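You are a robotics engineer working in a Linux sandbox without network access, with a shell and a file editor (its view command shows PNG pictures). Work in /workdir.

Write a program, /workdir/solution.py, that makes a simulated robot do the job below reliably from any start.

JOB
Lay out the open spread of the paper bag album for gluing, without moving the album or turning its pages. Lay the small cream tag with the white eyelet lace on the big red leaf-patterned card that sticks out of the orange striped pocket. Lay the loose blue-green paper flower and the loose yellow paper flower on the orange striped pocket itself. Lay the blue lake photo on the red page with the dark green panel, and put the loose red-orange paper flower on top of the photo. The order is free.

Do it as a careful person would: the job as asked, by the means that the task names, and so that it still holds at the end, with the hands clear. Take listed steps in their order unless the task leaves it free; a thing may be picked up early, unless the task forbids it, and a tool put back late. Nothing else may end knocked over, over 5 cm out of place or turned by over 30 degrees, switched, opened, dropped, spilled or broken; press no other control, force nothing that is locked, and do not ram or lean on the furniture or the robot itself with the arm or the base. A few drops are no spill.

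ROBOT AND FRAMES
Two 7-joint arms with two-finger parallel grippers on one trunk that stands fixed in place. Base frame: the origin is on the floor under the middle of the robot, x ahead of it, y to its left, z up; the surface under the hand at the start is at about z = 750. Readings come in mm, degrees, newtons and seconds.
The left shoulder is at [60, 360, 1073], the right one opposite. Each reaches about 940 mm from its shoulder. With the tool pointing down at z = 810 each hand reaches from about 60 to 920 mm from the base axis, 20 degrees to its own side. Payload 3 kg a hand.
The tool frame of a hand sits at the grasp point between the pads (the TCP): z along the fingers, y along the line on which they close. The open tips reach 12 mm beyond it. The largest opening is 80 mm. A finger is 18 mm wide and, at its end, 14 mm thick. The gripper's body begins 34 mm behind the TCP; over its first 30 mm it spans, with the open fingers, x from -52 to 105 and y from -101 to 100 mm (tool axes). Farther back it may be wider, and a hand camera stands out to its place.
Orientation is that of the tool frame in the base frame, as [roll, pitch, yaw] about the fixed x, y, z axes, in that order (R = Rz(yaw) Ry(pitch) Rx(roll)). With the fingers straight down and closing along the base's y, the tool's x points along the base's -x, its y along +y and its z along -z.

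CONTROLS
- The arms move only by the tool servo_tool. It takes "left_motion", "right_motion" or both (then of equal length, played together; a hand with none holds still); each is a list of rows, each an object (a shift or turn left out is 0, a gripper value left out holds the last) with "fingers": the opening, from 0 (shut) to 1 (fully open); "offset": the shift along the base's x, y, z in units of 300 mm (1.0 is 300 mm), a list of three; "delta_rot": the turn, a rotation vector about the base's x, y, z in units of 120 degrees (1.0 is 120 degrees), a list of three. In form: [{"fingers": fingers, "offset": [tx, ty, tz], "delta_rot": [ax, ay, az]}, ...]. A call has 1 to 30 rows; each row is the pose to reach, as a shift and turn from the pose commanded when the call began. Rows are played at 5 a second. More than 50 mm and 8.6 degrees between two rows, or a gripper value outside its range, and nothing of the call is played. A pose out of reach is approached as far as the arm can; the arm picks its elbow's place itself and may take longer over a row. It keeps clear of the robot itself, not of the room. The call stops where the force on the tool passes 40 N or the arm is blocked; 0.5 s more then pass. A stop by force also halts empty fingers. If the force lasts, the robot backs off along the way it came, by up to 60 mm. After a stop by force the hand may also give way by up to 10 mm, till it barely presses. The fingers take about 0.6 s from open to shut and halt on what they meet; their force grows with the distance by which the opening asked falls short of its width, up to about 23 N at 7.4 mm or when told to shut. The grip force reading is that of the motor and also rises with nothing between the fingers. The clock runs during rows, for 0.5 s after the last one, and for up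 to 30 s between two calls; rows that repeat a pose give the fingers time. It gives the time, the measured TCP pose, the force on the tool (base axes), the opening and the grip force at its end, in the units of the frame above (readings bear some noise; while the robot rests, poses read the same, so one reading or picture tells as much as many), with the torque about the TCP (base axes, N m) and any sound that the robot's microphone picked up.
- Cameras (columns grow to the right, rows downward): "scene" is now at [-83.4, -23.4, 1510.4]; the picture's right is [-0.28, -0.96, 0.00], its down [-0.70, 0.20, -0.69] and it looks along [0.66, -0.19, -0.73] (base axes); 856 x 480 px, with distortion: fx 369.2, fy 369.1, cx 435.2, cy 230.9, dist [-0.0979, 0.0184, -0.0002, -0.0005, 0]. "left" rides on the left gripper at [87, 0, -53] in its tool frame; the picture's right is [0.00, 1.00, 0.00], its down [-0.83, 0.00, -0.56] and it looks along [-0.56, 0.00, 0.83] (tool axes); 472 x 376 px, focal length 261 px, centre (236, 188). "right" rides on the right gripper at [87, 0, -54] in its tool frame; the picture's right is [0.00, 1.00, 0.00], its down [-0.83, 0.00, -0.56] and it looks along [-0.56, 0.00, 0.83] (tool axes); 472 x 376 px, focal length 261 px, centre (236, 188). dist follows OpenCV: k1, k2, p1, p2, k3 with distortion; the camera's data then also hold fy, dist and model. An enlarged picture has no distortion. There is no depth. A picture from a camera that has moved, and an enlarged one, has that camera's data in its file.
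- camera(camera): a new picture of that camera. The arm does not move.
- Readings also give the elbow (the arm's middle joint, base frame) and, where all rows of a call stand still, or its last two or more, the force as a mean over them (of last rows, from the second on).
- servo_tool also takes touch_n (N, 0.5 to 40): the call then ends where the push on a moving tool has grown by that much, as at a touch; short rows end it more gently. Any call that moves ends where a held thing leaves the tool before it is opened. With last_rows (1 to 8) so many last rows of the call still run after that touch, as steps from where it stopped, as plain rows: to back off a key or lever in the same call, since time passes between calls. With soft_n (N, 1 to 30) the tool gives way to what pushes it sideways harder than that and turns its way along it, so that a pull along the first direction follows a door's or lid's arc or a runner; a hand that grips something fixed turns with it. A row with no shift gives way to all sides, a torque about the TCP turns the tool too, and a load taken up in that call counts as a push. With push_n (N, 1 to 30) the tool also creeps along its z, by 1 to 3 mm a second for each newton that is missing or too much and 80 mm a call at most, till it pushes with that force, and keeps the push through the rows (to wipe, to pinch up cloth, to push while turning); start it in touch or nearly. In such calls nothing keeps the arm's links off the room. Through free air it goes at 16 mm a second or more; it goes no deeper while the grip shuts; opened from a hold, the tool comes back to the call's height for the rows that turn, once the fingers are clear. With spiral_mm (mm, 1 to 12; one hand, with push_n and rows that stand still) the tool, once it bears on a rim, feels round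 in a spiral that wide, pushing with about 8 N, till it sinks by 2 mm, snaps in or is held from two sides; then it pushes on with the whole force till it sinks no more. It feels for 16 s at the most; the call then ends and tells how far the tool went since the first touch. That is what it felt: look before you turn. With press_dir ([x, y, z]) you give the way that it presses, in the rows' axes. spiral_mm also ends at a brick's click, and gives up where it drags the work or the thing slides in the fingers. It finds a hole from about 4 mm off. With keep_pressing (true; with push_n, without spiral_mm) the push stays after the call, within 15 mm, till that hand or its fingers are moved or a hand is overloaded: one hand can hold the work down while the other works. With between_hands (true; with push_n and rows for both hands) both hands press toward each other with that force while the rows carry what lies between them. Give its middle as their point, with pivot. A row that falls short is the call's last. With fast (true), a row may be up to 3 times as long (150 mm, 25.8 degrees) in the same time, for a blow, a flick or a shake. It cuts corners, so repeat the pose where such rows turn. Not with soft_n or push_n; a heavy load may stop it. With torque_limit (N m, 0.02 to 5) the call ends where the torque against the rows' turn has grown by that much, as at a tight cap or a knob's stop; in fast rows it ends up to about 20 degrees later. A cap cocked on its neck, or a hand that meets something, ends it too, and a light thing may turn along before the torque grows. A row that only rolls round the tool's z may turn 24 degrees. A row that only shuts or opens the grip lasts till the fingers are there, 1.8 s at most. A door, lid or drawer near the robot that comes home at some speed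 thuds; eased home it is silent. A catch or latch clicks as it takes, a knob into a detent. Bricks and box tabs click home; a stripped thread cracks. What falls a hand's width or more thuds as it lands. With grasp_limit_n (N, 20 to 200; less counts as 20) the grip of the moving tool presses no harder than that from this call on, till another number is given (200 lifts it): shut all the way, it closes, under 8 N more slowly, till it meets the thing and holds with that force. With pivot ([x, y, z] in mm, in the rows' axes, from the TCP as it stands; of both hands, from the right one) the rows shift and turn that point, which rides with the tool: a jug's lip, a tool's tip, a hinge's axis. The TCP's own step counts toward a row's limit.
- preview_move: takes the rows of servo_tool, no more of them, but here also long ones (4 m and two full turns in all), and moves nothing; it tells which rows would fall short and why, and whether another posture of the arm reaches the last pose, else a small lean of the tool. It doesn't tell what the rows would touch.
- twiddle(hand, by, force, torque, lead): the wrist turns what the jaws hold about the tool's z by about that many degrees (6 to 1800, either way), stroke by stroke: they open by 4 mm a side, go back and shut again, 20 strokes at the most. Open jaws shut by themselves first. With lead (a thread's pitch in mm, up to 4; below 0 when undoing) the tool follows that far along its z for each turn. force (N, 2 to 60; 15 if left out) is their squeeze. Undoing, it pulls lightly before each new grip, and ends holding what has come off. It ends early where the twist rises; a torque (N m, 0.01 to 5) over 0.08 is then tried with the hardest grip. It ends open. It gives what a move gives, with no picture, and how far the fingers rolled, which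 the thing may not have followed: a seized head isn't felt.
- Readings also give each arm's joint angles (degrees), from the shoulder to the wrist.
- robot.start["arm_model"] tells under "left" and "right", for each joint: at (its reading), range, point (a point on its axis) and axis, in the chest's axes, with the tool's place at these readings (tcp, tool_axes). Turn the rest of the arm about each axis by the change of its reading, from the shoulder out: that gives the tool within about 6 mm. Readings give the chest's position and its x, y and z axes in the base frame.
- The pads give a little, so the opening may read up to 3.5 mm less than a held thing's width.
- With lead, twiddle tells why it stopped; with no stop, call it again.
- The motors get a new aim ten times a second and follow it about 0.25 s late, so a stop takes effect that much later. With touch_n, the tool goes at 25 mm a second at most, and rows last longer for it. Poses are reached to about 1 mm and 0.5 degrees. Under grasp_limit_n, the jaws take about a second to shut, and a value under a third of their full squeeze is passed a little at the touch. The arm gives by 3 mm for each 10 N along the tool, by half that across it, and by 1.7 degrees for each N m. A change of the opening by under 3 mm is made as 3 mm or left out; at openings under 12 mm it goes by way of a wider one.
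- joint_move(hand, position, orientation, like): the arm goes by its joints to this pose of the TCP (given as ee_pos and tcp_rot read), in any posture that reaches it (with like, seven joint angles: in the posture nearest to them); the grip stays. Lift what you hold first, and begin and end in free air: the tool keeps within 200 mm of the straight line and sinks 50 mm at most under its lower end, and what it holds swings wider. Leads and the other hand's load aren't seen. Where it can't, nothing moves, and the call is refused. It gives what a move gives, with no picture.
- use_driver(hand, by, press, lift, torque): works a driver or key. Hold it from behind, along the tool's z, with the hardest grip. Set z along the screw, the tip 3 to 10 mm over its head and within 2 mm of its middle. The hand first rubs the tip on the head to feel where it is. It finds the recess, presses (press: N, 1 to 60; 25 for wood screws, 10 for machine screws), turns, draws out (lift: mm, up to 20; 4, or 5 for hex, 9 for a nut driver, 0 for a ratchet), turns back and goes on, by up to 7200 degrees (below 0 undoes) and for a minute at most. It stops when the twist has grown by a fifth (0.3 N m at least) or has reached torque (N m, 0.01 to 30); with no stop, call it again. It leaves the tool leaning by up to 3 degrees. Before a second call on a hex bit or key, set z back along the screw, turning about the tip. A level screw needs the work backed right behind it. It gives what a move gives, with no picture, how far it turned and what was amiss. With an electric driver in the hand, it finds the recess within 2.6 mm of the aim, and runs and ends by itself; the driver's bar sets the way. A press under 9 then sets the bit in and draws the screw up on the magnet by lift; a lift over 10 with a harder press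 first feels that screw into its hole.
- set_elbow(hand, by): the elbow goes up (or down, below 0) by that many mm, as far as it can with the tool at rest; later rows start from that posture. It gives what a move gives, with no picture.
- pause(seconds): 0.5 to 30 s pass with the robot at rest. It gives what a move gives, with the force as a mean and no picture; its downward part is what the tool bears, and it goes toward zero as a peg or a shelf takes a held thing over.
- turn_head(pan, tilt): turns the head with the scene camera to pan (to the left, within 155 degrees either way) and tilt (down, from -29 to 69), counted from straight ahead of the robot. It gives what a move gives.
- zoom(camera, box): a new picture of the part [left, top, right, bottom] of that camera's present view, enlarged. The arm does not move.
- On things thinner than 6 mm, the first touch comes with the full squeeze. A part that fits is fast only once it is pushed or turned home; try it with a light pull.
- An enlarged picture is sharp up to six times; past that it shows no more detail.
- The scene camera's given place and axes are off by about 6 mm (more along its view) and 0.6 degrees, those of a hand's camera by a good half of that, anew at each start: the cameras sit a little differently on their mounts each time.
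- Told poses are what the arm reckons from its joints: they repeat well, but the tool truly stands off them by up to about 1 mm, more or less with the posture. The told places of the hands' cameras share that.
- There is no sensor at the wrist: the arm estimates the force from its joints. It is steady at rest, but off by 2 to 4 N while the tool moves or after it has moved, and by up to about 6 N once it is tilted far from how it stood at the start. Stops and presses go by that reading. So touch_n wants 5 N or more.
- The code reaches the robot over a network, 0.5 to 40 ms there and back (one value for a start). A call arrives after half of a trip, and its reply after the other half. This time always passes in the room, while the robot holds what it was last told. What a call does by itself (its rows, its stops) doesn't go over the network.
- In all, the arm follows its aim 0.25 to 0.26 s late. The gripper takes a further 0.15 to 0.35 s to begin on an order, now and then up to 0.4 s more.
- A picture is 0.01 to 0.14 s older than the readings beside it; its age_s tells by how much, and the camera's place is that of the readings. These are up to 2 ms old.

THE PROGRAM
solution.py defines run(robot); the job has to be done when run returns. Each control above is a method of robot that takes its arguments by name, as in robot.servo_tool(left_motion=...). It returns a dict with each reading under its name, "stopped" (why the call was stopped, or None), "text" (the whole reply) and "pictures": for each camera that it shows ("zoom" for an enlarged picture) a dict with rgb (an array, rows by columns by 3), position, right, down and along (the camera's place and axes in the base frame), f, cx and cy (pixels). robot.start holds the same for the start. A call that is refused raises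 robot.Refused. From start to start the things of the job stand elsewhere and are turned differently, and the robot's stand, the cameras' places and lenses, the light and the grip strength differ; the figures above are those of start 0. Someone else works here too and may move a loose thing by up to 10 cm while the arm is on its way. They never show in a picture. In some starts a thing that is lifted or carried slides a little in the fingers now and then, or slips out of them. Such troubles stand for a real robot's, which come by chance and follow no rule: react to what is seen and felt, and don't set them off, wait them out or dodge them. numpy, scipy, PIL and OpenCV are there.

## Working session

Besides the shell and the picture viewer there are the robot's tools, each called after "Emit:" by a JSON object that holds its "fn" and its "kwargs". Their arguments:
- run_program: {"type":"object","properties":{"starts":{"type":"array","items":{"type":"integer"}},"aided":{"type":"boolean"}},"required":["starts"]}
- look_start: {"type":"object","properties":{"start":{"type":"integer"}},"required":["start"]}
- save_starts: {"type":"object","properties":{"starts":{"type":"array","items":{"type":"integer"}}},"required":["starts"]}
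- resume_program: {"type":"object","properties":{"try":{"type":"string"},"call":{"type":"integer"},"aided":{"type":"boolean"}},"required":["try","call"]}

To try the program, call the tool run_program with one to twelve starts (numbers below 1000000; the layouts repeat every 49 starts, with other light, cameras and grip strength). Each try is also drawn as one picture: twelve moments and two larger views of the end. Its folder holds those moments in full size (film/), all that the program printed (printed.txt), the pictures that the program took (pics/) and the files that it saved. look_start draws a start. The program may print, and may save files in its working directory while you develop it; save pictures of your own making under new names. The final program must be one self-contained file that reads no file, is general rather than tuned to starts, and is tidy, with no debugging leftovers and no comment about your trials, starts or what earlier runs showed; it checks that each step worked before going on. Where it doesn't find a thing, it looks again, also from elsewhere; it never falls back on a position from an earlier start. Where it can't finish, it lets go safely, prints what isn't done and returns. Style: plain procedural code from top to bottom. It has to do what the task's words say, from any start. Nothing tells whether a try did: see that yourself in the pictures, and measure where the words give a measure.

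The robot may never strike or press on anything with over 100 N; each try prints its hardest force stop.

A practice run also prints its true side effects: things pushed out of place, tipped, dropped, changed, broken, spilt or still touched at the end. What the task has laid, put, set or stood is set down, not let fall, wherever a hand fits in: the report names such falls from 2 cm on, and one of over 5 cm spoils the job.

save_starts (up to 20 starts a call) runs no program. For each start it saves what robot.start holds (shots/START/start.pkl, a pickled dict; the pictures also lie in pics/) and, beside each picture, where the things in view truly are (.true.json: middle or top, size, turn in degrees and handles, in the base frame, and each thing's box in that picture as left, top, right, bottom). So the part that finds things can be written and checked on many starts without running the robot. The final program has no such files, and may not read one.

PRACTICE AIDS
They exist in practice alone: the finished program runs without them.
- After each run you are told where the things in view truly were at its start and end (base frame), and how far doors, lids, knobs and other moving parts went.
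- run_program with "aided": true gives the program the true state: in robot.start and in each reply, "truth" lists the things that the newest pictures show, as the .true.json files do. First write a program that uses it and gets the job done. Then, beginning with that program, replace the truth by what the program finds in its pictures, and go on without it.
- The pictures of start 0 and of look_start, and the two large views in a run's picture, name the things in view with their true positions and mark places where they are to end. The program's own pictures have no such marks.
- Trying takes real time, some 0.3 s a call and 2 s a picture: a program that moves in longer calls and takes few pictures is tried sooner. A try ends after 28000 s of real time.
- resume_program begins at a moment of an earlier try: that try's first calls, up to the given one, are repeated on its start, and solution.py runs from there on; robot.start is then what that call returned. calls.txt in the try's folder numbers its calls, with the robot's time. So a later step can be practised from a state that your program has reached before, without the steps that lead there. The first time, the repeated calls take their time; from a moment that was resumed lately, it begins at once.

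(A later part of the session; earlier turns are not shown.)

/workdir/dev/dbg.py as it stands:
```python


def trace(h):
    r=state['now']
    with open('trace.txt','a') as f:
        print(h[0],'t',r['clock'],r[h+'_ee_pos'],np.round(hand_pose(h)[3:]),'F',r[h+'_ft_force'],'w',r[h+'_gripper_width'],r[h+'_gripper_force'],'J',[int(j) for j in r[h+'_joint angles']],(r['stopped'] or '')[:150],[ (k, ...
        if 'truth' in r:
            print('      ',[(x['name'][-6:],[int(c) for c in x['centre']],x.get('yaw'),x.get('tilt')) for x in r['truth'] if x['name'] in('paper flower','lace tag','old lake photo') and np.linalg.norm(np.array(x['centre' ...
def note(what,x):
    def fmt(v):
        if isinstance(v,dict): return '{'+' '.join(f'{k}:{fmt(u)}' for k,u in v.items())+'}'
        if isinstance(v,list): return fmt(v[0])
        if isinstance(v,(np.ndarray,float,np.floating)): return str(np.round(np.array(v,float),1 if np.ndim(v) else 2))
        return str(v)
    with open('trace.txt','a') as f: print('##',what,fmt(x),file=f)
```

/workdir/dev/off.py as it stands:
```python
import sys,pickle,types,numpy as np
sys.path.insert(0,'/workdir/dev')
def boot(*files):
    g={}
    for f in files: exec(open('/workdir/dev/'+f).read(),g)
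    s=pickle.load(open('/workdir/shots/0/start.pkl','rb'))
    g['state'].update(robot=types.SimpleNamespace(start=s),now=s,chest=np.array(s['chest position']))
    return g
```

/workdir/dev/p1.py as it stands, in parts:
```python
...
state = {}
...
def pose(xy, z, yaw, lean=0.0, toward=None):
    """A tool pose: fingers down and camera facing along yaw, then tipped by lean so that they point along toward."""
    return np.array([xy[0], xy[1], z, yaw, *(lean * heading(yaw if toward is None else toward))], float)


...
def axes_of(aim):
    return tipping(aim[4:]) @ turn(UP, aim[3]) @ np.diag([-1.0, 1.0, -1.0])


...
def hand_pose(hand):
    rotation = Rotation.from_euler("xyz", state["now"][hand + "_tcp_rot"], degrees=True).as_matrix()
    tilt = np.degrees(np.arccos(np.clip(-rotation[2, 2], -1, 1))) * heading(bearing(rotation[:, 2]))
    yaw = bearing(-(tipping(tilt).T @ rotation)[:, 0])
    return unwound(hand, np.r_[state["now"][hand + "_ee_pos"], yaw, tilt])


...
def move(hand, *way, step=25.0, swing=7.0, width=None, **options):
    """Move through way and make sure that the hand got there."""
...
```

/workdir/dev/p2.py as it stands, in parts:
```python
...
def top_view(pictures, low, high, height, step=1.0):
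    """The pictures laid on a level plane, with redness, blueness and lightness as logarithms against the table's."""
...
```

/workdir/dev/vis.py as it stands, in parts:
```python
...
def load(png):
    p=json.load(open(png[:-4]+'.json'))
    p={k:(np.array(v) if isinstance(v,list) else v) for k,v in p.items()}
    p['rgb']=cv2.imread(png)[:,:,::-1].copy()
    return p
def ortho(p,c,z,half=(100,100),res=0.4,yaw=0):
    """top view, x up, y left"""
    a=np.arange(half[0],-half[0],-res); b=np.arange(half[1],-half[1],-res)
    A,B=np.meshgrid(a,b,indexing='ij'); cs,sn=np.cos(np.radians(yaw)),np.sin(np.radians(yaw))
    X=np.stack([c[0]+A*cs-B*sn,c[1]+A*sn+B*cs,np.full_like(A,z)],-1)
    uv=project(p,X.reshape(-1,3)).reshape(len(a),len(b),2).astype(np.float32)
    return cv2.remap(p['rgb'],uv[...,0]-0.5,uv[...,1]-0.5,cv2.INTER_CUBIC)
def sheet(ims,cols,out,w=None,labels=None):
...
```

```bash
cd /workdir && grep -n "##" runs/012_start0/trace.txt | cut -c1-330 | head -50; grep -n -A45 "## edge" runs/012_start0/trace.txt | cut -c1-220 | grep -v "^[0-9]*-   " | head -50
```

```text
9:## survey {tag:{at:[ 603.5 -423.5] yaw:0.0 score:877.5 size:[67.5 42. ] lace:[ 550.5 -425. ] on:750.0} blue-green flower:{at:[487.8  18.2] score:0.99 on:750.0} yellow flower:{at:[ 424.3 -147.2] score:0.89 on:750.0} photo:{at:[593.3 130. ] yaw:75.96 size:[97.5 73.1] filled:0.87 on:750.0} red-orange flower:{at:[ 506.5 -173. ] sc
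10:## plan {hand:right grasp:[ 550.5 -425.   763.     0.     0.     0. ] release:[ 848.8 -144.4  896.4   15.3    9.6    2.6] cost:10.0}
13:## look {tag:{at:[ 606.5 -421.5] yaw:0.0 score:840.0 size:[70. 40.] lace:[ 553.5 -422.5]}}
16:## look {tag:{at:[ 609.2 -421.6] yaw:-1.36 score:882.0 size:[62.  40.5] lace:[ 556.2 -423.7]}}
49:## survey {blue-green flower:{at:[487.8  19. ] score:0.99 on:750.0} yellow flower:{at:[ 424.3 -147.2] score:0.89 on:750.0} photo:{at:[593.1 130.1] yaw:75.96 size:[97.5 72.8] filled:0.87 on:750.0} red-orange flower:{at:[ 506.5 -173. ] score:0.98 on:750.0}}
50:## plan {hand:right grasp:[487.8  19.  764.4  41.6   7.5   6.6] release:[824.9 -58.7 803.4  21.5   9.3   3.7] cost:10}
55:## look {blue-green flower:{at:[487.5  17.4] score:1.0}}
58:## look {blue-green flower:{at:[487.2  16.5] score:0.98}}
85:## survey {tag:{at:[693.  338.6] yaw:194.04 score:321.75 size:[55.3 37.1] lace:[747.8 338.1] on:750.0} blue-green flower:{at:[827.  -54.3] score:0.99 on:788.0} yellow flower:{at:[ 424.3 -147.2] score:0.89 on:750.0} photo:{at:[593.1 130.1] yaw:75.96 size:[97.5 72.8] filled:0.87 on:750.0} red-orange flower:{at:[ 506.5 -173. ] s
86:## plan {hand:left grasp:[747.8 338.1 763.  194.   -0.   -0. ] release:[499.9 -45.4 860.  -42.7   0.   -0. ] cost:0.0}
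89:## look {tag:None}
104:## survey {blue-green flower:{at:[827.  -54.3] score:0.99 on:788.0} yellow flower:{at:[ 424.3 -147.5] score:0.89 on:750.0} photo:{at:[593.1 129.9] yaw:75.96 size:[97.9 72.8] filled:0.87 on:750.0} red-orange flower:{at:[ 506.5 -173. ] score:0.98 on:750.0}}
105:## plan {hand:right grasp:[ 424.3 -147.5  763.    30.3    0.     0. ] release:[786.1 -75.5 802.   21.4   0.    0. ] cost:0}
110:## look {yellow flower:{at:[ 424.9 -148.1] score:0.9}}
113:## look {yellow flower:{at:[ 425.5 -148.2] score:0.91}}
150:## survey {blue-green flower:{at:[827.  -54.3] score:0.99 on:788.0} yellow flower:{at:[786.2 -71.6] score:0.89 on:788.0} photo:{at:[593.1 129.9] yaw:75.96 size:[97.9 72.8] filled:0.86 on:750.0} red-orange flower:{at:[ 506.5 -173. ] score:0.97 on:750.0}}
153:## look {photo:{at:[592.2 129.6] yaw:76.37 size:[97.3 71.4] filled:0.88}}
168:## look {photo:{at:[445.2  17.1] yaw:2.45 size:[98.1 72.2] filled:0.88}}
169:## edge 370.47
182:## look {photo:{at:[377.2  16.9] yaw:0.99 size:[97.3 72. ] filled:0.88}}
183:## edge 361.97
202:## survey {blue-green flower:{at:[827.  -54.3] score:0.99 on:788.0} yellow flower:{at:[786.6 -71.6] score:0.88 on:788.0} photo:{at:[378.2  16.8] yaw:0.0 size:[97.5 70.5] filled:0.88 on:750.0} red-orange flower:{at:[ 506.5 -173. ] score:0.98 on:750.0}}
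205:## look {photo:None}
220:## survey {blue-green flower:{at:[827.  -54.3] score:0.99 on:788.0} yellow flower:{at:[786.4 -71.4] score:0.89 on:788.0} photo:{at:[378.2  16.8] yaw:0.0 size:[97.5 70.5] filled:0.88 on:750.0} red-orange flower:{at:[ 506.5 -173. ] score:0.98 on:750.0}}
223:## look {photo:None}
238:## survey {blue-green flower:{at:[827.  -54.3] score:0.99 on:788.0} yellow flower:{at:[786.2 -71.6] score:0.88 on:788.0} photo:{at:[378.2  16.7] yaw:0.0 size:[97.5 70.5] filled:0.88 on:750.0} red-orange flower:{at:[ 506.5 -173. ] score:0.98 on:750.0}}
241:## look {photo:None}
256:## survey {blue-green flower:{at:[827.  -54.3] score:0.99 on:788.0} yellow flower:{at:[786.2 -71.6] score:0.88 on:788.0} photo:{at:[378.2  16.8] yaw:0.0 size:[97.5 70.5] filled:0.88 on:750.0} red-orange flower:{at:[ 506.5 -173. ] score:0.98 on:750.0}}
259:## look {photo:None}
274:## survey {blue-green flower:{at:[827.  -54.3] score:0.99 on:788.0} yellow flower:{at:[786.2 -71.6] score:0.87 on:788.0} photo:{at:[378.2  16.8] yaw:0.0 size:[97.5 70.5] filled:0.88 on:750.0} red-orange flower:{at:[ 506.5 -173. ] score:0.98 on:750.0}}
277:## look {photo:None}
282:## survey {tag:{at:[692.  335.4] yaw:187.13 score:396.0 size:[54.7 35.3] lace:[745.5 334.3] on:750.0} blue-green flower:{at:[827.  -54.3] score:0.99 on:788.0} yellow flower:{at:[786.2 -71.6] score:0.89 on:788.0} photo:{at:[378.2  16.8] yaw:0.0 size:[97.5 70.5] filled:0.88 on:750.0} red-orange flower:{at:[ 506.5 -173. ] score
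283:## plan {hand:left grasp:[745.5 334.3 763.  187.1  -0.   -0. ] release:[558.2 -45.  860.  -39.1   0.   -0. ] cost:0.0}
286:## look {tag:None}
301:## survey {blue-green flower:{at:[827.  -54.3] score:0.99 on:788.0} yellow flower:{at:[786.2 -71.6] score:0.89 on:788.0} photo:{at:[378.2  16.8] yaw:0.0 size:[97.5 70.5] filled:0.88 on:750.0} red-orange flower:{at:[ 506.5 -173. ] score:0.98 on:750.0}}
304:## look {photo:None}
319:## survey {blue-green flower:{at:[827.  -54.3] score:0.99 on:788.0} yellow flower:{at:[786.7 -71.6] score:0.88 on:788.0} photo:{at:[378.2  16.7] yaw:0.0 size:[97.5 70.5] filled:0.88 on:750.0} red-orange flower:{at:[ 506.5 -173. ] score:0.98 on:750.0}}
169:## edge 370.47
170-l t 163.6 [457.5, 16.9, 770.2] [ 2. -0. -0.] F [1.0, -0.7, 1.2] w 40.1 0.1 J [33, 29, 6, 130, -7, 20, 48]  
172-l t 165.3 [457.4, 17.3, 763.4] [ 2.  0. -0.] F [1.9, -1.1, 2.3] w 40.1 0.1 J [34, 30, 5, 130, -8, 19, 48] stopped in row 6 (left hand): the force on the tool changed by as much as was asked; the commanded pose now li
174-l t 166.3 [457.7, 17.0, 763.1] [ 2.  0. -0.] F [-0.2, 1.1, 11.6] w 40.1 0.4 J [34, 30, 5, 130, -8, 19, 49]  
176-l t 170.0 [397.0, 16.2, 763.0] [ 0.  0. -0.] F [7.2, -0.3, 10.4] w 39.8 0.0 J [38, 26, 5, 138, -9, 15, 52]  
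178-l t 171.1 [395.1, 17.6, 782.7] [ 0. -0. -0.] F [1.7, 0.5, -0.1] w 40.1 0.2 J [37, 23, 6, 139, -8, 17, 51]  
180-l t 172.4 [394.3, 17.2, 880.6] [0. 0. 0.] F [0.9, 1.0, -0.2] w 40.1 0.1 J [35, 7, 10, 141, -3, 30, 48]  
182-## look {photo:{at:[377.2  16.9] yaw:0.99 size:[97.3 72. ] filled:0.88}}
183:## edge 361.97
184-l t 175.6 [360.7, 17.1, 911.7] [-90.  -0.   0.] F [2.2, 0.8, 0.6] w 79.9 0.1 J [31, 0, 17, 145, 0, 34, -41]  
186-l t 178.9 [294.8, 15.2, 806.8] [-89.  70.   1.] F [1.7, 1.2, 1.5] w 79.9 0.2 J [50, 27, 26, 147, -102, 79, 79]  
188-l t 180.3 [295.1, 15.8, 899.3] [-89.  70.   1.] F [0.7, 1.8, 0.4] w 79.9 0.0 J [47, 6, 30, 154, -94, 70, 68]  
190-l t 183.2 [400.1, 540.5, 1019.8] [25.  0. -0.] F [0.7, -1.3, -0.5] w 79.9 0.1 J [-27, -24, 0, 152, 0, 52, -3]  
192-r t 186.0 [421.7, -330.3, 1000.4] [-0. -0.  0.] F [0.9, -2.8, 1.5] w 45.6 0.1 J [4, -27, 0, 157, 0, 50, 4]  
194-r t 187.9 [592.3, -110.5, 1000.4] [-0. -0.  0.] F [0.3, -1.3, -0.6] w 45.6 0.1 J [24, 11, 1, 115, 0, 54, 25]  
196-r t 190.9 [400.9, -539.7, 1019.6] [-25.  -0.   0.] F [-1.2, -1.4, -0.1] w 45.6 0.0 J [-27, -24, 0, 152, 0, 52, -3]  
198-l t 193.1 [591.7, 129.3, 999.8] [-0. -0.  0.] F [0.9, 2.2, 1.4] w 79.9 0.1 J [22, 9, 1, 117, 0, 53, 24]  
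200-l t 195.2 [422.0, 350.3, 999.9] [0. 0. 0.] F [2.9, -0.8, 2.4] w 79.9 0.1 J [1, -27, 0, 157, 0, 49, 1]  
202-## survey {blue-green flower:{at:[827.  -54.3] score:0.99 on:788.0} yellow flower:{at:[786.6 -71.6] score:0.88 on:788.0} photo:{at:[378.2  16.8] yaw:0.0 size:[97.5 70.5] filled:0.88 on:750.0} red-orange flower:{at:[ 
203-l t 197.2 [378.2, 16.5, 879.3] [-90.   0.   0.] F [1.5, 0.6, 1.7] w 79.9 0.1 J [40, 6, 6, 143, -1, 30, -41]  
205-## look {photo:None}
206-l t 198.2 [378.1, 16.7, 901.2] [-90.  -0.   0.] F [1.1, -0.7, -0.6] w 79.9 0.2 J [40, 3, 7, 143, 0, 33, -42]  
208-l t 201.1 [399.7, 540.7, 1019.7] [25.  0. -0.] F [1.7, -0.6, 2.0] w 79.9 0.1 J [-27, -25, 0, 152, 0, 52, -3]  
210-r t 203.9 [421.7, -329.4, 999.7] [-0. -0.  0.] F [1.0, -1.4, 1.2] w 45.6 0.1 J [4, -27, 0, 157, 0, 49, 4]  
212-r t 205.9 [591.6, -109.9, 999.6] [-0. -0. -0.] F [-0.3, -1.9, 0.8] w 45.6 0.1 J [24, 11, 0, 115, 0, 54, 25]  
214-r t 208.1 [399.5, -540.2, 1020.0] [-25.   0.   0.] F [0.1, -1.0, 0.9] w 45.6 0.0 J [-27, -25, 0, 152, 0, 52, -3]  
216-l t 211.0 [592.4, 131.1, 1000.1] [ 0. -0.  0.] F [1.7, 0.0, 1.5] w 79.9 0.2 J [21, 9, 1, 116, 0, 53, 23]  
218-l t 213.7 [422.3, 349.6, 1000.4] [ 0. -0.  0.] F [1.7, 1.0, 2.9] w 79.9 0.1 J [1, -27, 0, 157, 0, 50, 2]  
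220-## survey {blue-green flower:{at:[827.  -54.3] score:0.99 on:788.0} yellow flower:{at:[786.4 -71.4] score:0.89 on:788.0} photo:{at:[378.2  16.8] yaw:0.0 size:[97.5 70.5] filled:0.88 on:750.0} red-orange flower:{at:[ 
221-l t 215.9 [377.9, 16.5, 879.9] [-90.  -0.   0.] F [1.0, 0.5, 1.5] w 79.9 0.1 J [46, 6, 1, 143, 0, 30, -42]  
223-## look {photo:None}
224-l t 216.8 [377.8, 16.4, 900.2] [-90.  -0.  -0.] F [0.4, -0.4, -1.0] w 79.9 0.2 J [45, 3, 1, 143, 0, 33, -42]  
226-l t 219.7 [399.9, 539.7, 1020.1] [25. -0. -0.] F [1.5, 0.6, -0.1] w 79.9 0.1 J [-28, -24, 0, 152, 0, 52, -3]  
228-r t 221.7 [421.3, -329.7, 1000.1] [ 0.  0. -0.] F [0.2, -1.1, 0.7] w 45.6 0.1 J [4, -27, 0, 157, 0, 49, 4]  
```

View /workdir/runs/012_start0/film.png

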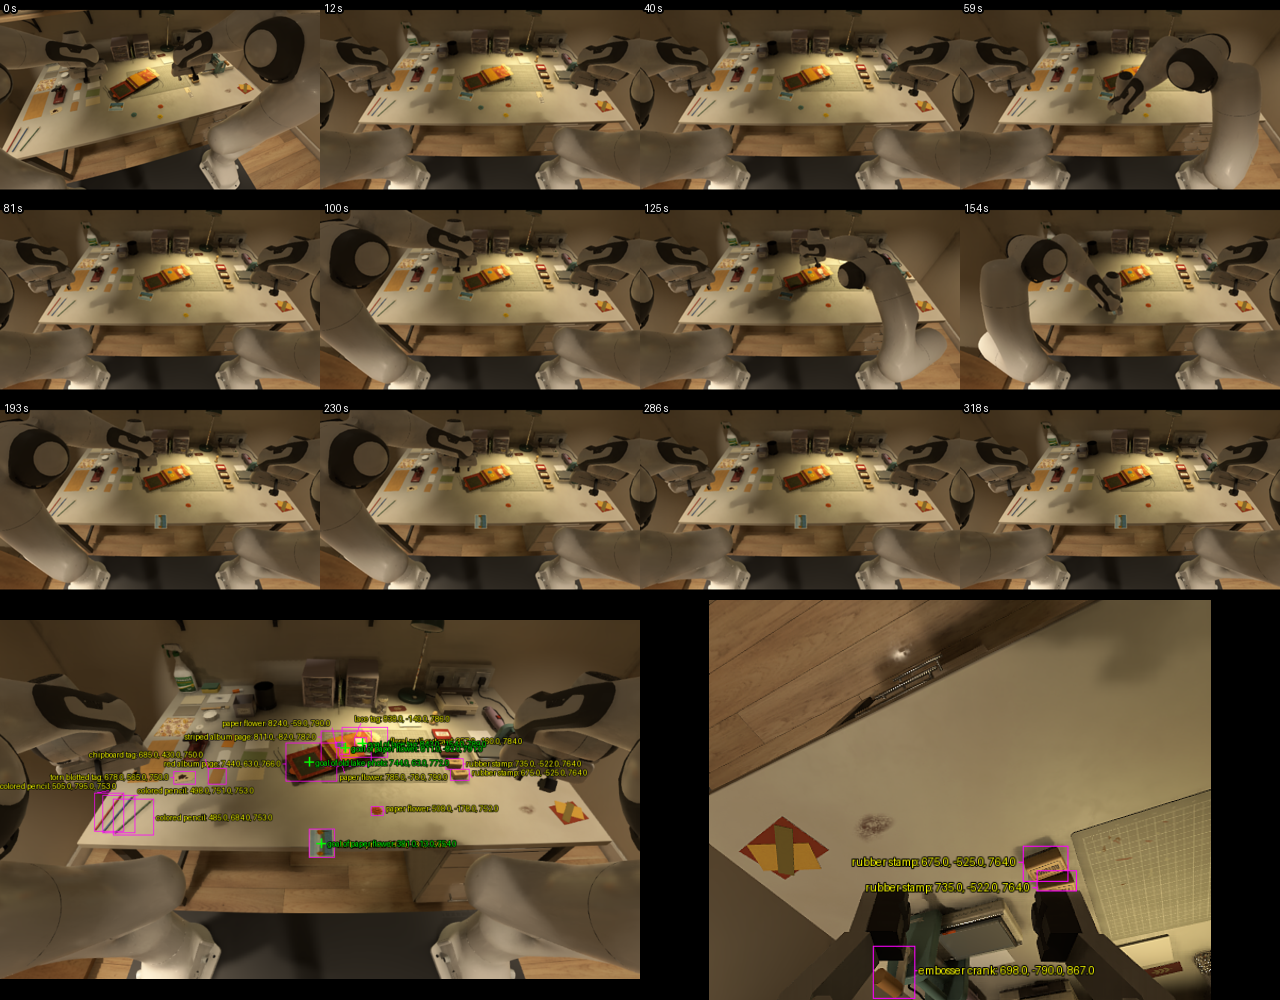

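```bash
cd /workdir && grep -n "17[5-9]\.\|180\." runs/012_start0/calls.txt | cut -c1-300; ls runs/012_start0/pics | grep png | tr '\n' ' '; sed -n 11,48p runs/012_start0/trace.txt | cut -c1-200
```

```text
125:125 175.6 s servo_tool
126:126 178.9 s servo_tool
127:127 180.3 s servo_tool
000_left.png 000_right.png 000_scene.png 005_scene.png 006_zoom.png 007_zoom.png 008_zoom.png 010_right.png 013_zoom.png 014_zoom.png 015_zoom.png 017_right.png 019_right.png 035_zoom.png 036_zoom.png 037_zoom.png 039_right.png 041_right.png 045_left.png 047_left.png 051_right.png 054_right.png 072_zoom.png 073_zoom.png 074_zoom.png 076_left.png 080_zoom.png 081_zoom.png 082_zoom.png 085_right.png 087_right.png 091_left.png 093_left.png 097_right.png 099_right.png 116_zoom.png 117_zoom.png 118_zoom.png 120_right.png 123_right.png 126_left.png 129_left.png 131_left.png 140_left.png 149_left.png 155_zoom.png 156_zoom.png 157_zoom.png 159_right.png 161_right.png 165_left.png 167_left.png 169_left.png 172_zoom.png 173_zoom.png 174_zoom.png 177_right.png 179_right.png 182_left.png 184_left.png 187_left.png 190_zoom.png 191_zoom.png 192_zoom.png 194_right.png 196_right.png 200_left.png 202_left.png 204_left.png 207_zoom.png 208_zoom.png 209_zoom.png 211_right.png 214_right.png 217_left.png 219_left.png 221_left.png 225_zoom.png 226_zoom.png 227_zoom.png 229_right.png 231_right.png 234_left.png 236_left.png 239_left.png 242_zoom.png 243_zoom.png 244_zoom.png 246_left.png 250_zoom.png 251_zoom.png 252_zoom.png 254_right.png 256_right.png 259_left.png 261_left.png 263_left.png 267_zoom.png 268_zoom.png 269_zoom.png 271_right.png 273_right.png 276_left.png 278_left.png r t 15.1 [550.3, -424.8, 879.9] [ 0. -0. -0.] F [0.8, -0.4, 0.7] w 79.9 0.0 J [-8, 9, 0, 138, 0, 32, -7]  
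       []
## look {tag:{at:[ 606.5 -421.5] yaw:0.0 score:840.0 size:[70. 40.] lace:[ 553.5 -422.5]}}
r t 16.6 [553.5, -423.1, 790.9] [-0.  0.  0.] F [-1.3, -1.0, 1.7] w 45.9 0.1 J [-8, 23, 0, 136, 0, 20, -6]  
       [('ce tag', [601, -426, 751], 179.0, 0)]
## look {tag:{at:[ 609.2 -421.6] yaw:-1.36 score:882.0 size:[62.  40.5] lace:[ 556.2 -423.7]}}
r t 17.6 [556.4, -423.1, 771.6] [-1.  0.  0.] F [-0.8, -1.7, 2.4] w 45.9 0.0 J [-7, 26, 0, 135, 0, 17, -5]  
       [('ce tag', [601, -426, 751], 179.0, 0)]
r t 19.6 [556.2, -423.7, 762.5] [-2.  0.  0.] F [-0.6, -1.4, 2.9] w 45.9 0.1 J [-7, 28, 0, 135, 0, 16, -5] stopped in row 8 (right hand): the force on the tool changed by as much as was asked; the com
       [('ce tag', [601, -426, 751], 179.0, 0)]
r t 20.4 [556.1, -424.6, 763.6] [-1.  0. -0.] F [-0.3, -1.4, 1.9] w 45.9 0.1 J [-7, 27, 0, 135, 0, 17, -5]  
       [('ce tag', [601, -426, 751], 179.0, 0)]
r t 21.7 [556.2, -424.2, 763.8] [-1.  0. -0.] F [-0.7, -1.5, 2.0] w 2.0 23.7 J [-7, 27, 0, 135, 0, 17, -6]  
       [('ce tag', [603, -421, 752], -177.0, 5)]
r t 24.6 [556.0, -424.2, 897.7] [-1. -0. -0.] F [0.6, -2.2, -0.3] w 2.0 22.9 J [-7, 8, 0, 137, 0, 34, -6]  
       [('ce tag', [602, -419, 877], -172.0, 23)]
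r t 29.3 [848.5, -145.0, 898.4] [15. 10.  3.] F [-1.2, -1.7, 0.8] w 2.0 22.7 J [11, 57, 6, 57, -6, 55, 2]  
       [('ce tag', [896, -135, 879], -169.0, 38)]
r t 33.7 [788.2, -160.4, 802.9] [15. 10.  3.] F [1.0, -0.3, 0.9] w 2.0 23.0 J [10, 52, 5, 82, -7, 35, 3]  
       [('ce tag', [836, -150, 796], -168.0, 27)]
r t 34.8 [788.1, -160.4, 802.8] [15. 10.  3.] F [0.8, -0.1, 1.2] w 39.8 0.0 J [10, 52, 5, 82, -7, 35, 3]  
       [('ce tag', [838, -149, 786], -170.0, 1)]
r t 36.1 [788.0, -160.6, 832.7] [15. 10.  3.] F [-0.5, -1.5, 0.4] w 39.8 0.1 J [10, 49, 6, 83, -6, 37, 3]  
       [('ce tag', [838, -149, 786], -170.0, 1)]
r t 37.8 [788.7, -159.5, 880.1] [15. 10.  3.] F [-0.4, -2.5, 0.9] w 39.8 0.0 J [10, 44, 6, 83, -6, 41, 3]  
       [('ce tag', [838, -149, 786], -170.0, 1)]
r t 40.4 [399.4, -539.9, 1019.8] [-25.   0.   0.] F [-0.1, -0.7, 1.2] w 39.8 0.1 J [-26, -25, -1, 152, 0, 52, -2]  
       []
r t 42.5 [424.7, -330.0, 999.3] [-0. -0. -0.] F [0.8, -2.7, 0.7] w 39.8 0.0 J [4, -26, 0, 157, 0, 49, 5]  
       []
r t 45.2 [593.9, -110.0, 999.8] [-0.  0.  0.] F [-1.1, -2.0, 0.8] w 39.8 0.1 J [20, 11, 4, 114, -1, 53, 25]  
       []
r t 48.2 [399.5, -539.8, 1019.8] [-25.  -0.   0.] F [1.0, -2.4, 1.6] w 39.8 0.0 J [-28, -25, 0, 152, 0, 52, -2]  
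       []
l t 51.1 [594.1, 130.3, 1000.3] [-0. -0. -0.] F [0.4, 0.8, 0.0] w 79.9 0.1 J [23, 10, 0, 116, 0, 53, 23]  
       []
l t 53.2 [424.1, 350.4, 1000.0] [-0. -0. -0.] F [1.8, -0.2, 1.7] w 79.9 0.0 J [1, -27, 0, 157, 0, 49, 1]  
       []
```

```bash
cd /workdir && cat > dev/t4.py <<'E'
import sys,time; sys.path.insert(0,'dev')
from off import *
from vis import ortho,sheet,load
globals().update(boot('p1.py','p2.py','p3.py'))
vis=lambda x,k:np.dstack([np.clip(128+x*k,0,255).astype(np.uint8)]*3)
def panels(f,c,z,half=90,step=1.0):
    p=load(f); c=np.array(c,float); v=top_view([p],c-half,c+half,z,step)
    return np.hstack([ortho(p,c,z,(half,half),step)[::-1,::-1],vis(v['red'],200),vis(v['blue'],200),vis(v['light'],150),vis(v['red']-v['blue']-0.2,400)])[::-1,::-1].copy()
E
python3 - <<'E'
exec(open('/workdir/dev/t4.py').read())
R='runs/012_start0/pics/'
sheet([panels(R+'118_zoom.png',(830,-130),786),panels(R+'149_left.png',(380,16),750.5,190,2.0)[:180,:900]],1,'tmp/s.png',1800)
E
cat > solution.py <<'E'
import numpy as np
def run(robot):
    r=robot.start; print(r['left_ee_pos'],r['left_tcp_rot'],r['left_joint angles']); print(r['text'][:600])
    p=robot.preview_move(left_motion=[{"offset":[0,0,-30/300]}]); print(p['text'][:700])
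E
```

```text
(no output)
```

View /workdir/tmp/s.png

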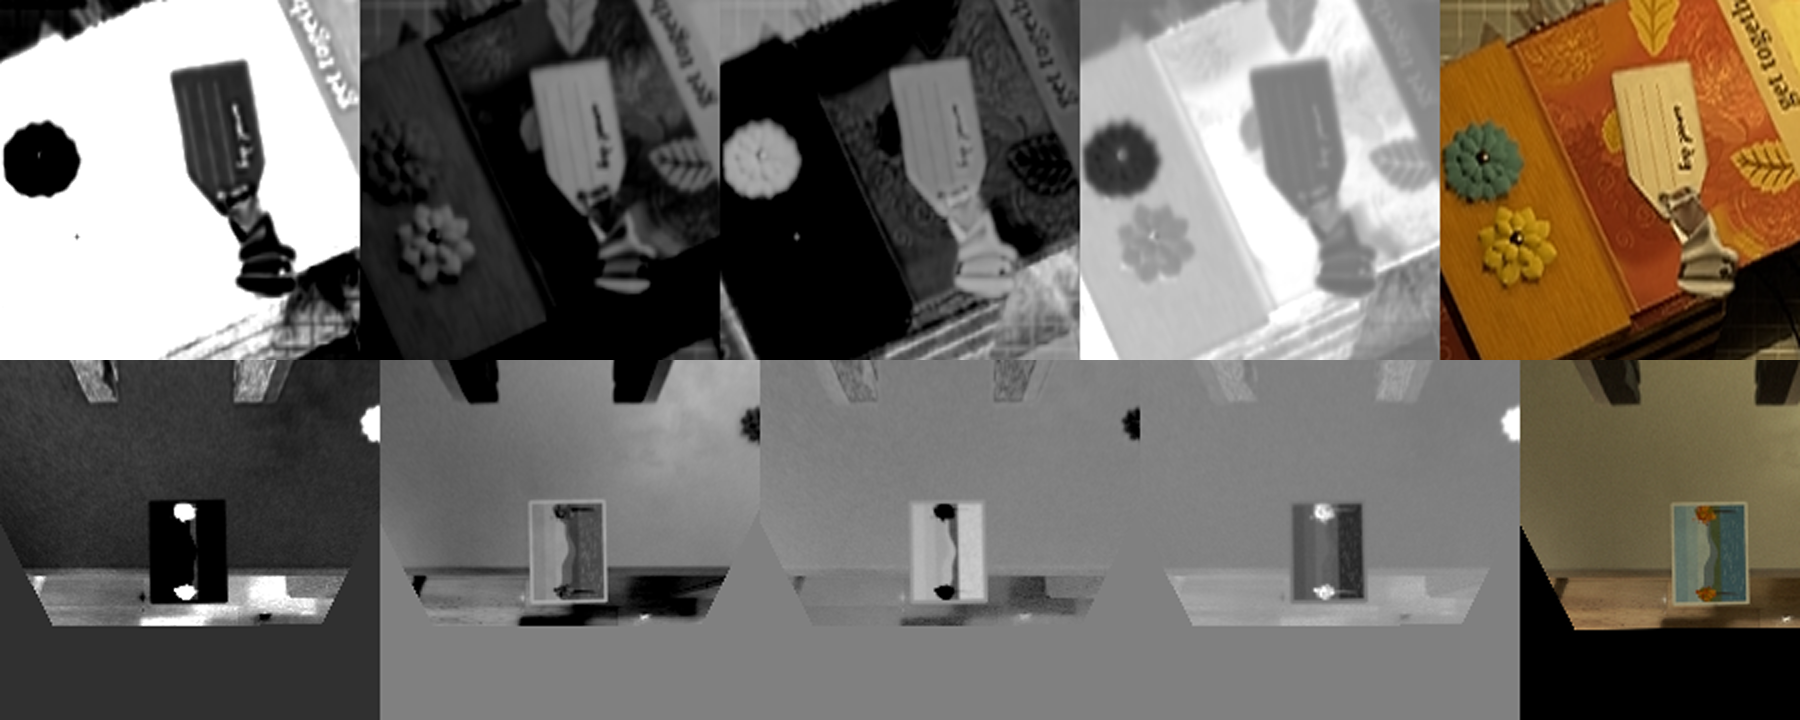

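Emit:
{"fn": "resume_program", "kwargs": {"try": "012_start0", "call": 126}}

```text
start 0: the program ran to its end; ended at 179 s after 1 calls; force stops 0; side effects: none; picture: runs/013_start0/film.png
truly, at the start (base frame, mm): paper flower middle [489.0, 13.0, 752.0], turned -59.0 degrees; striped album page middle [810.0, -83.0, 782.0], turned to -0.0 degrees (shut 0.0, open 180.0); lace tag middle [601.0, -426.0, 751.0], turned 179.0 degrees; floral pull-out card middle [854.0, -161.0, 784.0], turned -66.0 degrees; old lake photo middle [595.0, 125.0, 750.0], turned 76.0 degrees; red album page middle [744.0, 63.0, 766.0], turned to 180.5 degrees (shut 0.0, open 180.0); paper flower middle [427.0, -152.0, 752.0], turned 84.0 degrees; paper flower middle [508.0, -178.0, 752.0], turned 166.0 degrees; eyelet lace middle [547.0, -427.0, 754.0], its own corners [[574.0, -413.0, 759.0], [523.0, -409.0, 754.0], [519.0, -439.0, 755.0], [574.0, -443.0, 757.0]], 72% lying open; chipboard card middle [695.0, 295.0, 750.0], turned -87.0 degrees; album tie middle [743.0, 181.0, 752.0]; album tie middle [762.0, 174.0, 752.0]; journal card middle [735.0, 80.0, 766.0], turned 114.0 degrees; album cover middle [742.0, 63.0, 756.0], turned to 180.5 degrees (shut 0.0, open 180.0); chipboard card middle [790.0, 300.0, 750.0], turned -94.0 degrees; rubber stamp middle [675.0, -525.0, 764.0], turned -84.0 degrees
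truly, at the end (base frame, mm): paper flower middle [824.0, -59.0, 790.0], turned -80.0 degrees; striped album page middle [811.0, -82.0, 782.0], turned to -0.0 degrees (shut 0.0, open 180.0); lace tag middle [838.0, -149.0, 786.0], turned -170.0 degrees; floral pull-out card middle [857.0, -160.0, 784.0], turned -65.0 degrees; old lake photo middle [381.0, 13.0, 750.0], turned 1.0 degrees; red album page middle [744.0, 63.0, 766.0], turned to 180.5 degrees (shut 0.0, open 180.0); paper flower middle [785.0, -76.0, 790.0], turned 76.0 degrees; paper flower middle [508.0, -178.0, 752.0], turned 166.0 degrees; rubber stamp middle [675.0, -525.0, 764.0], turned -84.0 degrees; embosser crank middle [698.0, -790.0, 867.0], turned to 0.0 degrees (shut 0.0, open 1800.0); rubber stamp middle [735.0, -522.0, 764.0], turned -95.0 degrees; journal card middle [735.0, 79.0, 766.0], turned 114.0 degrees
truly, parts that move: striped album page turns from 0 (shut) to 180 (open) degrees: -0 at the start, -0 to -0 on the way, -0 at the end; red album page turns from 0 (shut) to 180 (open) degrees: 180.5 at the start, 180.5 to 180.5 on the way, 180.5 at the end; album cover turns from 0 (shut) to 180 (open) degrees: 180.5 at the start, 180.5 to 180.5 on the way, 180.5 at the end; embosser crank turns from 0 (shut) to 1800 (open) degrees: 0 at the start, 0 to 0 on the way, 0 at the end; olive album page turns from 0 (shut) to 180 (open) degrees: -0 at the start, -0 to -0 on the way, -0 at the end; brown album page turns from 0 (shut) to 180 (open) degrees: -0 at the start, -0 to -0 on the way, -0 at the end
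[294.7, 15.3, 806.7] [109.9, 0.0, 91.1] [50.6, 27.0, 26.2, 147.9, -102.7, 79.5, 79.6]
clock: 178.9
left_ee_pos: [294.7, 15.3, 806.7]
left_tcp_rot: [109.9, 0.0, 91.1]
left_ft_force: [1.7, 1.2, 1.5]
left_wrist_torque: [-0.19, 0.19, -0.01]
left_gripper_width: 79.9
left_gripper_force: 0.1
left_joint angles: [50.6, 27.0, 26.2, 147.9, -102.7, 79.5, 79.6]
left_elbow: [165.0, 175.1, 1320.9]
left hand out of reach, approached as far as the arm can: row 14 (row 14: the arm would meet the robot's body; short by 12.0 mm and 0.0 degrees)
right_ee_pos: [400.8, -539.8, 1019.8]
right_tcp_rot: [179.9, 0.0, 155.2]
right_ft_force: [0.2, -1.2, -1.0]
right_wrist_torque: [0.14, -0.04, 0.12]
right_gr
left hand would fall short: row 1 (row 1: the arm would meet the robot's body; short by 30.0 mm and 0.0 degrees; no clear posture reaches the last pose from here; it does with the tool turned by [0.0, 30.0, 0.0] degrees about the base axes)
```

```bash
cd /workdir && cat > dev/c2.py <<'E'
import re
def run(robot):
    state.update(robot=robot,now=robot.start)
    h='left'
    move(h,pose((400,20),900,-90,70,0))
    f=open('map.txt','w')
    for up in (1,-1):
      if up==-1:
          o=hand_pose(h)
          for k in range(3):
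              state['now']=robot.servo_tool(left_motion=[{'delta_rot':(axes_of(o)[:,2]*(i+1)*-20/120).tolist()} for i in range(3)])
          print(state['now']['left_joint angles'],hand_pose(h),file=f)
      o=hand_pose(h)
      for pitch in (20,28,35):
        for az in (-30,-15,0,15):
          out=[]
          for y in (-100,-40,20,80,140):
            z=750.5+94*np.sin(np.radians(pitch))-5
            rows=[]
            for x in range(420,190,-10):
                a=pose((x,y),z,az-90*up,90-pitch,az)
                rows.append({'offset':((a-o)[:3]/300).tolist(),'delta_rot':(Rotation.from_matrix(axes_of(a)@axes_of(o).T).as_rotvec(degrees=True)/120).tolist()})
            t=robot.preview_move(left_motion=rows)['text']
            m=re.search(r'\(row (\d+): ([^;]*);',t)
            out.append('ok' if not m else '%d%s'%(430-10*int(m.group(1)),'b' if 'body' in m.group(2) else '?'+m.group(2)[:25]))
          print(up,pitch,az,out,file=f)
E
cat dev/p1.py dev/dbg.py dev/c2.py > solution.py
```

```text
(no output)
```

Emit:
{"fn": "resume_program", "kwargs": {"try": "012_start0", "call": 127}}

```text
start 0: the program ran to its end; ended at 188 s after 124 calls; force stops 0; side effects: none; picture: runs/014_start0/film.png
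truly, at the start (base frame, mm): paper flower middle [489.0, 13.0, 752.0], turned -59.0 degrees; striped album page middle [810.0, -83.0, 782.0], turned to -0.0 degrees (shut 0.0, open 180.0); lace tag middle [601.0, -426.0, 751.0], turned 179.0 degrees; floral pull-out card middle [854.0, -161.0, 784.0], turned -66.0 degrees; old lake photo middle [595.0, 125.0, 750.0], turned 76.0 degrees; red album page middle [744.0, 63.0, 766.0], turned to 180.5 degrees (shut 0.0, open 180.0); paper flower middle [427.0, -152.0, 752.0], turned 84.0 degrees; paper flower middle [508.0, -178.0, 752.0], turned 166.0 degrees; eyelet lace middle [547.0, -427.0, 754.0], its own corners [[574.0, -413.0, 759.0], [523.0, -409.0, 754.0], [519.0, -439.0, 755.0], [574.0, -443.0, 757.0]], 72% lying open; chipboard card middle [695.0, 295.0, 750.0], turned -87.0 degrees; album tie middle [743.0, 181.0, 752.0]; album tie middle [762.0, 174.0, 752.0]; journal card middle [735.0, 80.0, 766.0], turned 114.0 degrees; album cover middle [742.0, 63.0, 756.0], turned to 180.5 degrees (shut 0.0, open 180.0); chipboard card middle [790.0, 300.0, 750.0], turned -94.0 degrees; rubber stamp middle [675.0, -525.0, 764.0], turned -84.0 degrees
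truly, at the end (base frame, mm): paper flower middle [824.0, -59.0, 790.0], turned -80.0 degrees; striped album page middle [811.0, -82.0, 782.0], turned to -0.0 degrees (shut 0.0, open 180.0); lace tag middle [838.0, -149.0, 786.0], turned -170.0 degrees; floral pull-out card middle [857.0, -160.0, 784.0], turned -65.0 degrees; old lake photo middle [381.0, 13.0, 750.0], turned 1.0 degrees; red album page middle [744.0, 63.0, 766.0], turned to 180.5 degrees (shut 0.0, open 180.0); paper flower middle [785.0, -76.0, 790.0], turned 76.0 degrees; paper flower middle [508.0, -178.0, 752.0], turned 166.0 degrees; journal card middle [735.0, 79.0, 766.0], turned 114.0 degrees; rubber stamp middle [675.0, -525.0, 764.0], turned -84.0 degrees; album cover middle [742.0, 63.0, 756.0], turned to 180.5 degrees (shut 0.0, open 180.0); album tie middle [743.0, 180.0, 752.0]; embosser crank middle [698.0, -790.0, 867.0], turned to 0.0 degrees (shut 0.0, open 1800.0); rubber stamp middle [735.0, -522.0, 764.0], turned -95.0 degrees; album tie middle [762.0, 173.0, 752.0]; chipboard card middle [695.0, 295.0, 750.0], turned -87.0 degrees
truly, parts that move: striped album page turns from 0 (shut) to 180 (open) degrees: -0 at the start, -0 to -0 on the way, -0 at the end; red album page turns from 0 (shut) to 180 (open) degrees: 180.5 at the start, 180.5 to 180.5 on the way, 180.5 at the end; album cover turns from 0 (shut) to 180 (open) degrees: 180.5 at the start, 180.5 to 180.5 on the way, 180.5 at the end; embosser crank turns from 0 (shut) to 1800 (open) degrees: 0 at the start, 0 to 0 on the way, 0 at the end; olive album page turns from 0 (shut) to 180 (open) degrees: -0 at the start, -0 to -0 on the way, -0 at the end; brown album page turns from 0 (shut) to 180 (open) degrees: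 -0 at the start, -0 to -0 on the way, -0 at the end
```

```bash
cd /workdir && cat runs/014_start0/map.txt
```

```text
1 20 -30 ['280b', '280b', '280b', '280b', '340b']
1 20 -15 ['300b', '300b', '300b', '300b', '300b']
1 20 0 ['300b', '300b', '300b', '300b', '300b']
1 20 15 ['300b', '300b', '300b', '300b', '300b']
1 28 -30 ['270b', '270b', '270b', '420?joint 5 at its end (1 is ', '420?joint 5 at its end (1 is ']
1 28 -15 ['280b', '280b', '280b', '280b', '280b']
1 28 0 ['290b', '290b', '290b', '290b', '290b']
1 28 15 ['280b', '280b', '280b', '280b', '280b']
1 35 -30 ['240b', '240b', '240b', '420?joint 5 at its end (1 is ', '420?joint 5 at its end (1 is ']
1 35 -15 ['250b', '250b', '250b', '250b', '250b']
1 35 0 ['250b', '250b', '250b', '250b', '250b']
1 35 15 ['250b', '250b', '250b', '250b', '250b']
[-32.0, 89.1, 77.2, 156.8, -163.8, 120.3, 119.0] [ 4.00600000e+02  1.95000000e+01  9.04000000e+02  8.96758678e+00
  6.96155559e+01 -2.29298559e-02]
-1 20 -30 ['420?joint 5, 7 at its end (1 ', '420?joint 5, 7 at its end (1 ', '420?joint 5, 7 at its end (1 ', '420?joint 5, 7 at its end (1 ', '420?joint 5, 7 at its end (1 ']
-1 20 -15 ['420?joint 5, 7 at its end (1 ', '420?joint 5, 7 at its end (1 ', '420?joint 5, 7 at its end (1 ', '420?joint 5, 7 at its end (1 ', '420?joint 5, 7 at its end (1 ']
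-1 20 0 ['420?joint 5, 7 at its end (1 ', '420?joint 5, 7 at its end (1 ', '420?joint 5, 7 at its end (1 ', '420?joint 5, 7 at its end (1 ', '420?joint 5, 7 at its end (1 ']
-1 20 15 ['420?joint 5, 7 at its end (1 ', '420?joint 5, 7 at its end (1 ', '420?joint 5, 7 at its end (1 ', '420?joint 5, 7 at its end (1 ', '420?joint 5, 7 at its end (1 ']
-1 28 -30 ['420?joint 5, 7 at its end (1 ', '420?joint 5, 7 at its end (1 ', '420?joint 5, 7 at its end (1 ', '420?joint 5, 7 at its end (1 ', '420?joint 5, 7 at its end (1 ']
-1 28 -15 ['420?joint 5, 7 at its end (1 ', '420?joint 5, 7 at its end (1 ', '420?joint 5, 7 at its end (1 ', '420?joint 5, 7 at its end (1 ', '420?joint 5, 7 at its end (1 ']
-1 28 0 ['420?joint 5, 7 at its end (1 ', '420?joint 5, 7 at its end (1 ', '420?joint 5, 7 at its end (1 ', '420?joint 5, 7 at its end (1 ', '420?joint 5, 7 at its end (1 ']
-1 28 15 ['420?joint 5, 7 at its end (1 ', '420?joint 5, 7 at its end (1 ', '420?joint 5, 7 at its end (1 ', '420?joint 5, 7 at its end (1 ', '420?joint 5, 7 at its end (1 ']
-1 35 -30 ['420?joint 5, 7 at its end (1 ', '420?joint 5, 7 at its end (1 ', '420?joint 5, 7 at its end (1 ', '420?joint 5, 7 at its end (1 ', '420?joint 5, 7 at its end (1 ']
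-1 35 -15 ['420?joint 5, 7 at its end (1 ', '420?joint 5, 7 at its end (1 ', '420?joint 5, 7 at its end (1 ', '420?joint 5, 7 at its end (1 ', '420?joint 5, 7 at its end (1 ']
-1 35 0 ['420?joint 5, 7 at its end (1 ', '420?joint 5, 7 at its end (1 ', '420?joint 5, 7 at its end (1 ', '420?joint 5, 7 at its end (1 ', '420?joint 5, 7 at its end (1 ']
-1 35 15 ['420?joint 5, 7 at its end (1 ', '420?joint 5, 7 at its end (1 ', '420?joint 5, 7 at its end (1 ', '420?joint 5, 7 at its end (1 ', '420?joint 5, 7 at its end (1 ']
```

```bash
cd /workdir && python3 - <<'E'
exec(open('/workdir/dev/t4.py').read())
R='runs/012_start0/pics/'
sheet([panels(R+'169_left.png',(380,16),750.5,190,1.0),panels(R+'140_left.png',(445,16),750.5,190,1.0)],1,'tmp/s.png',1800)
E
```

```text
(no output)
```

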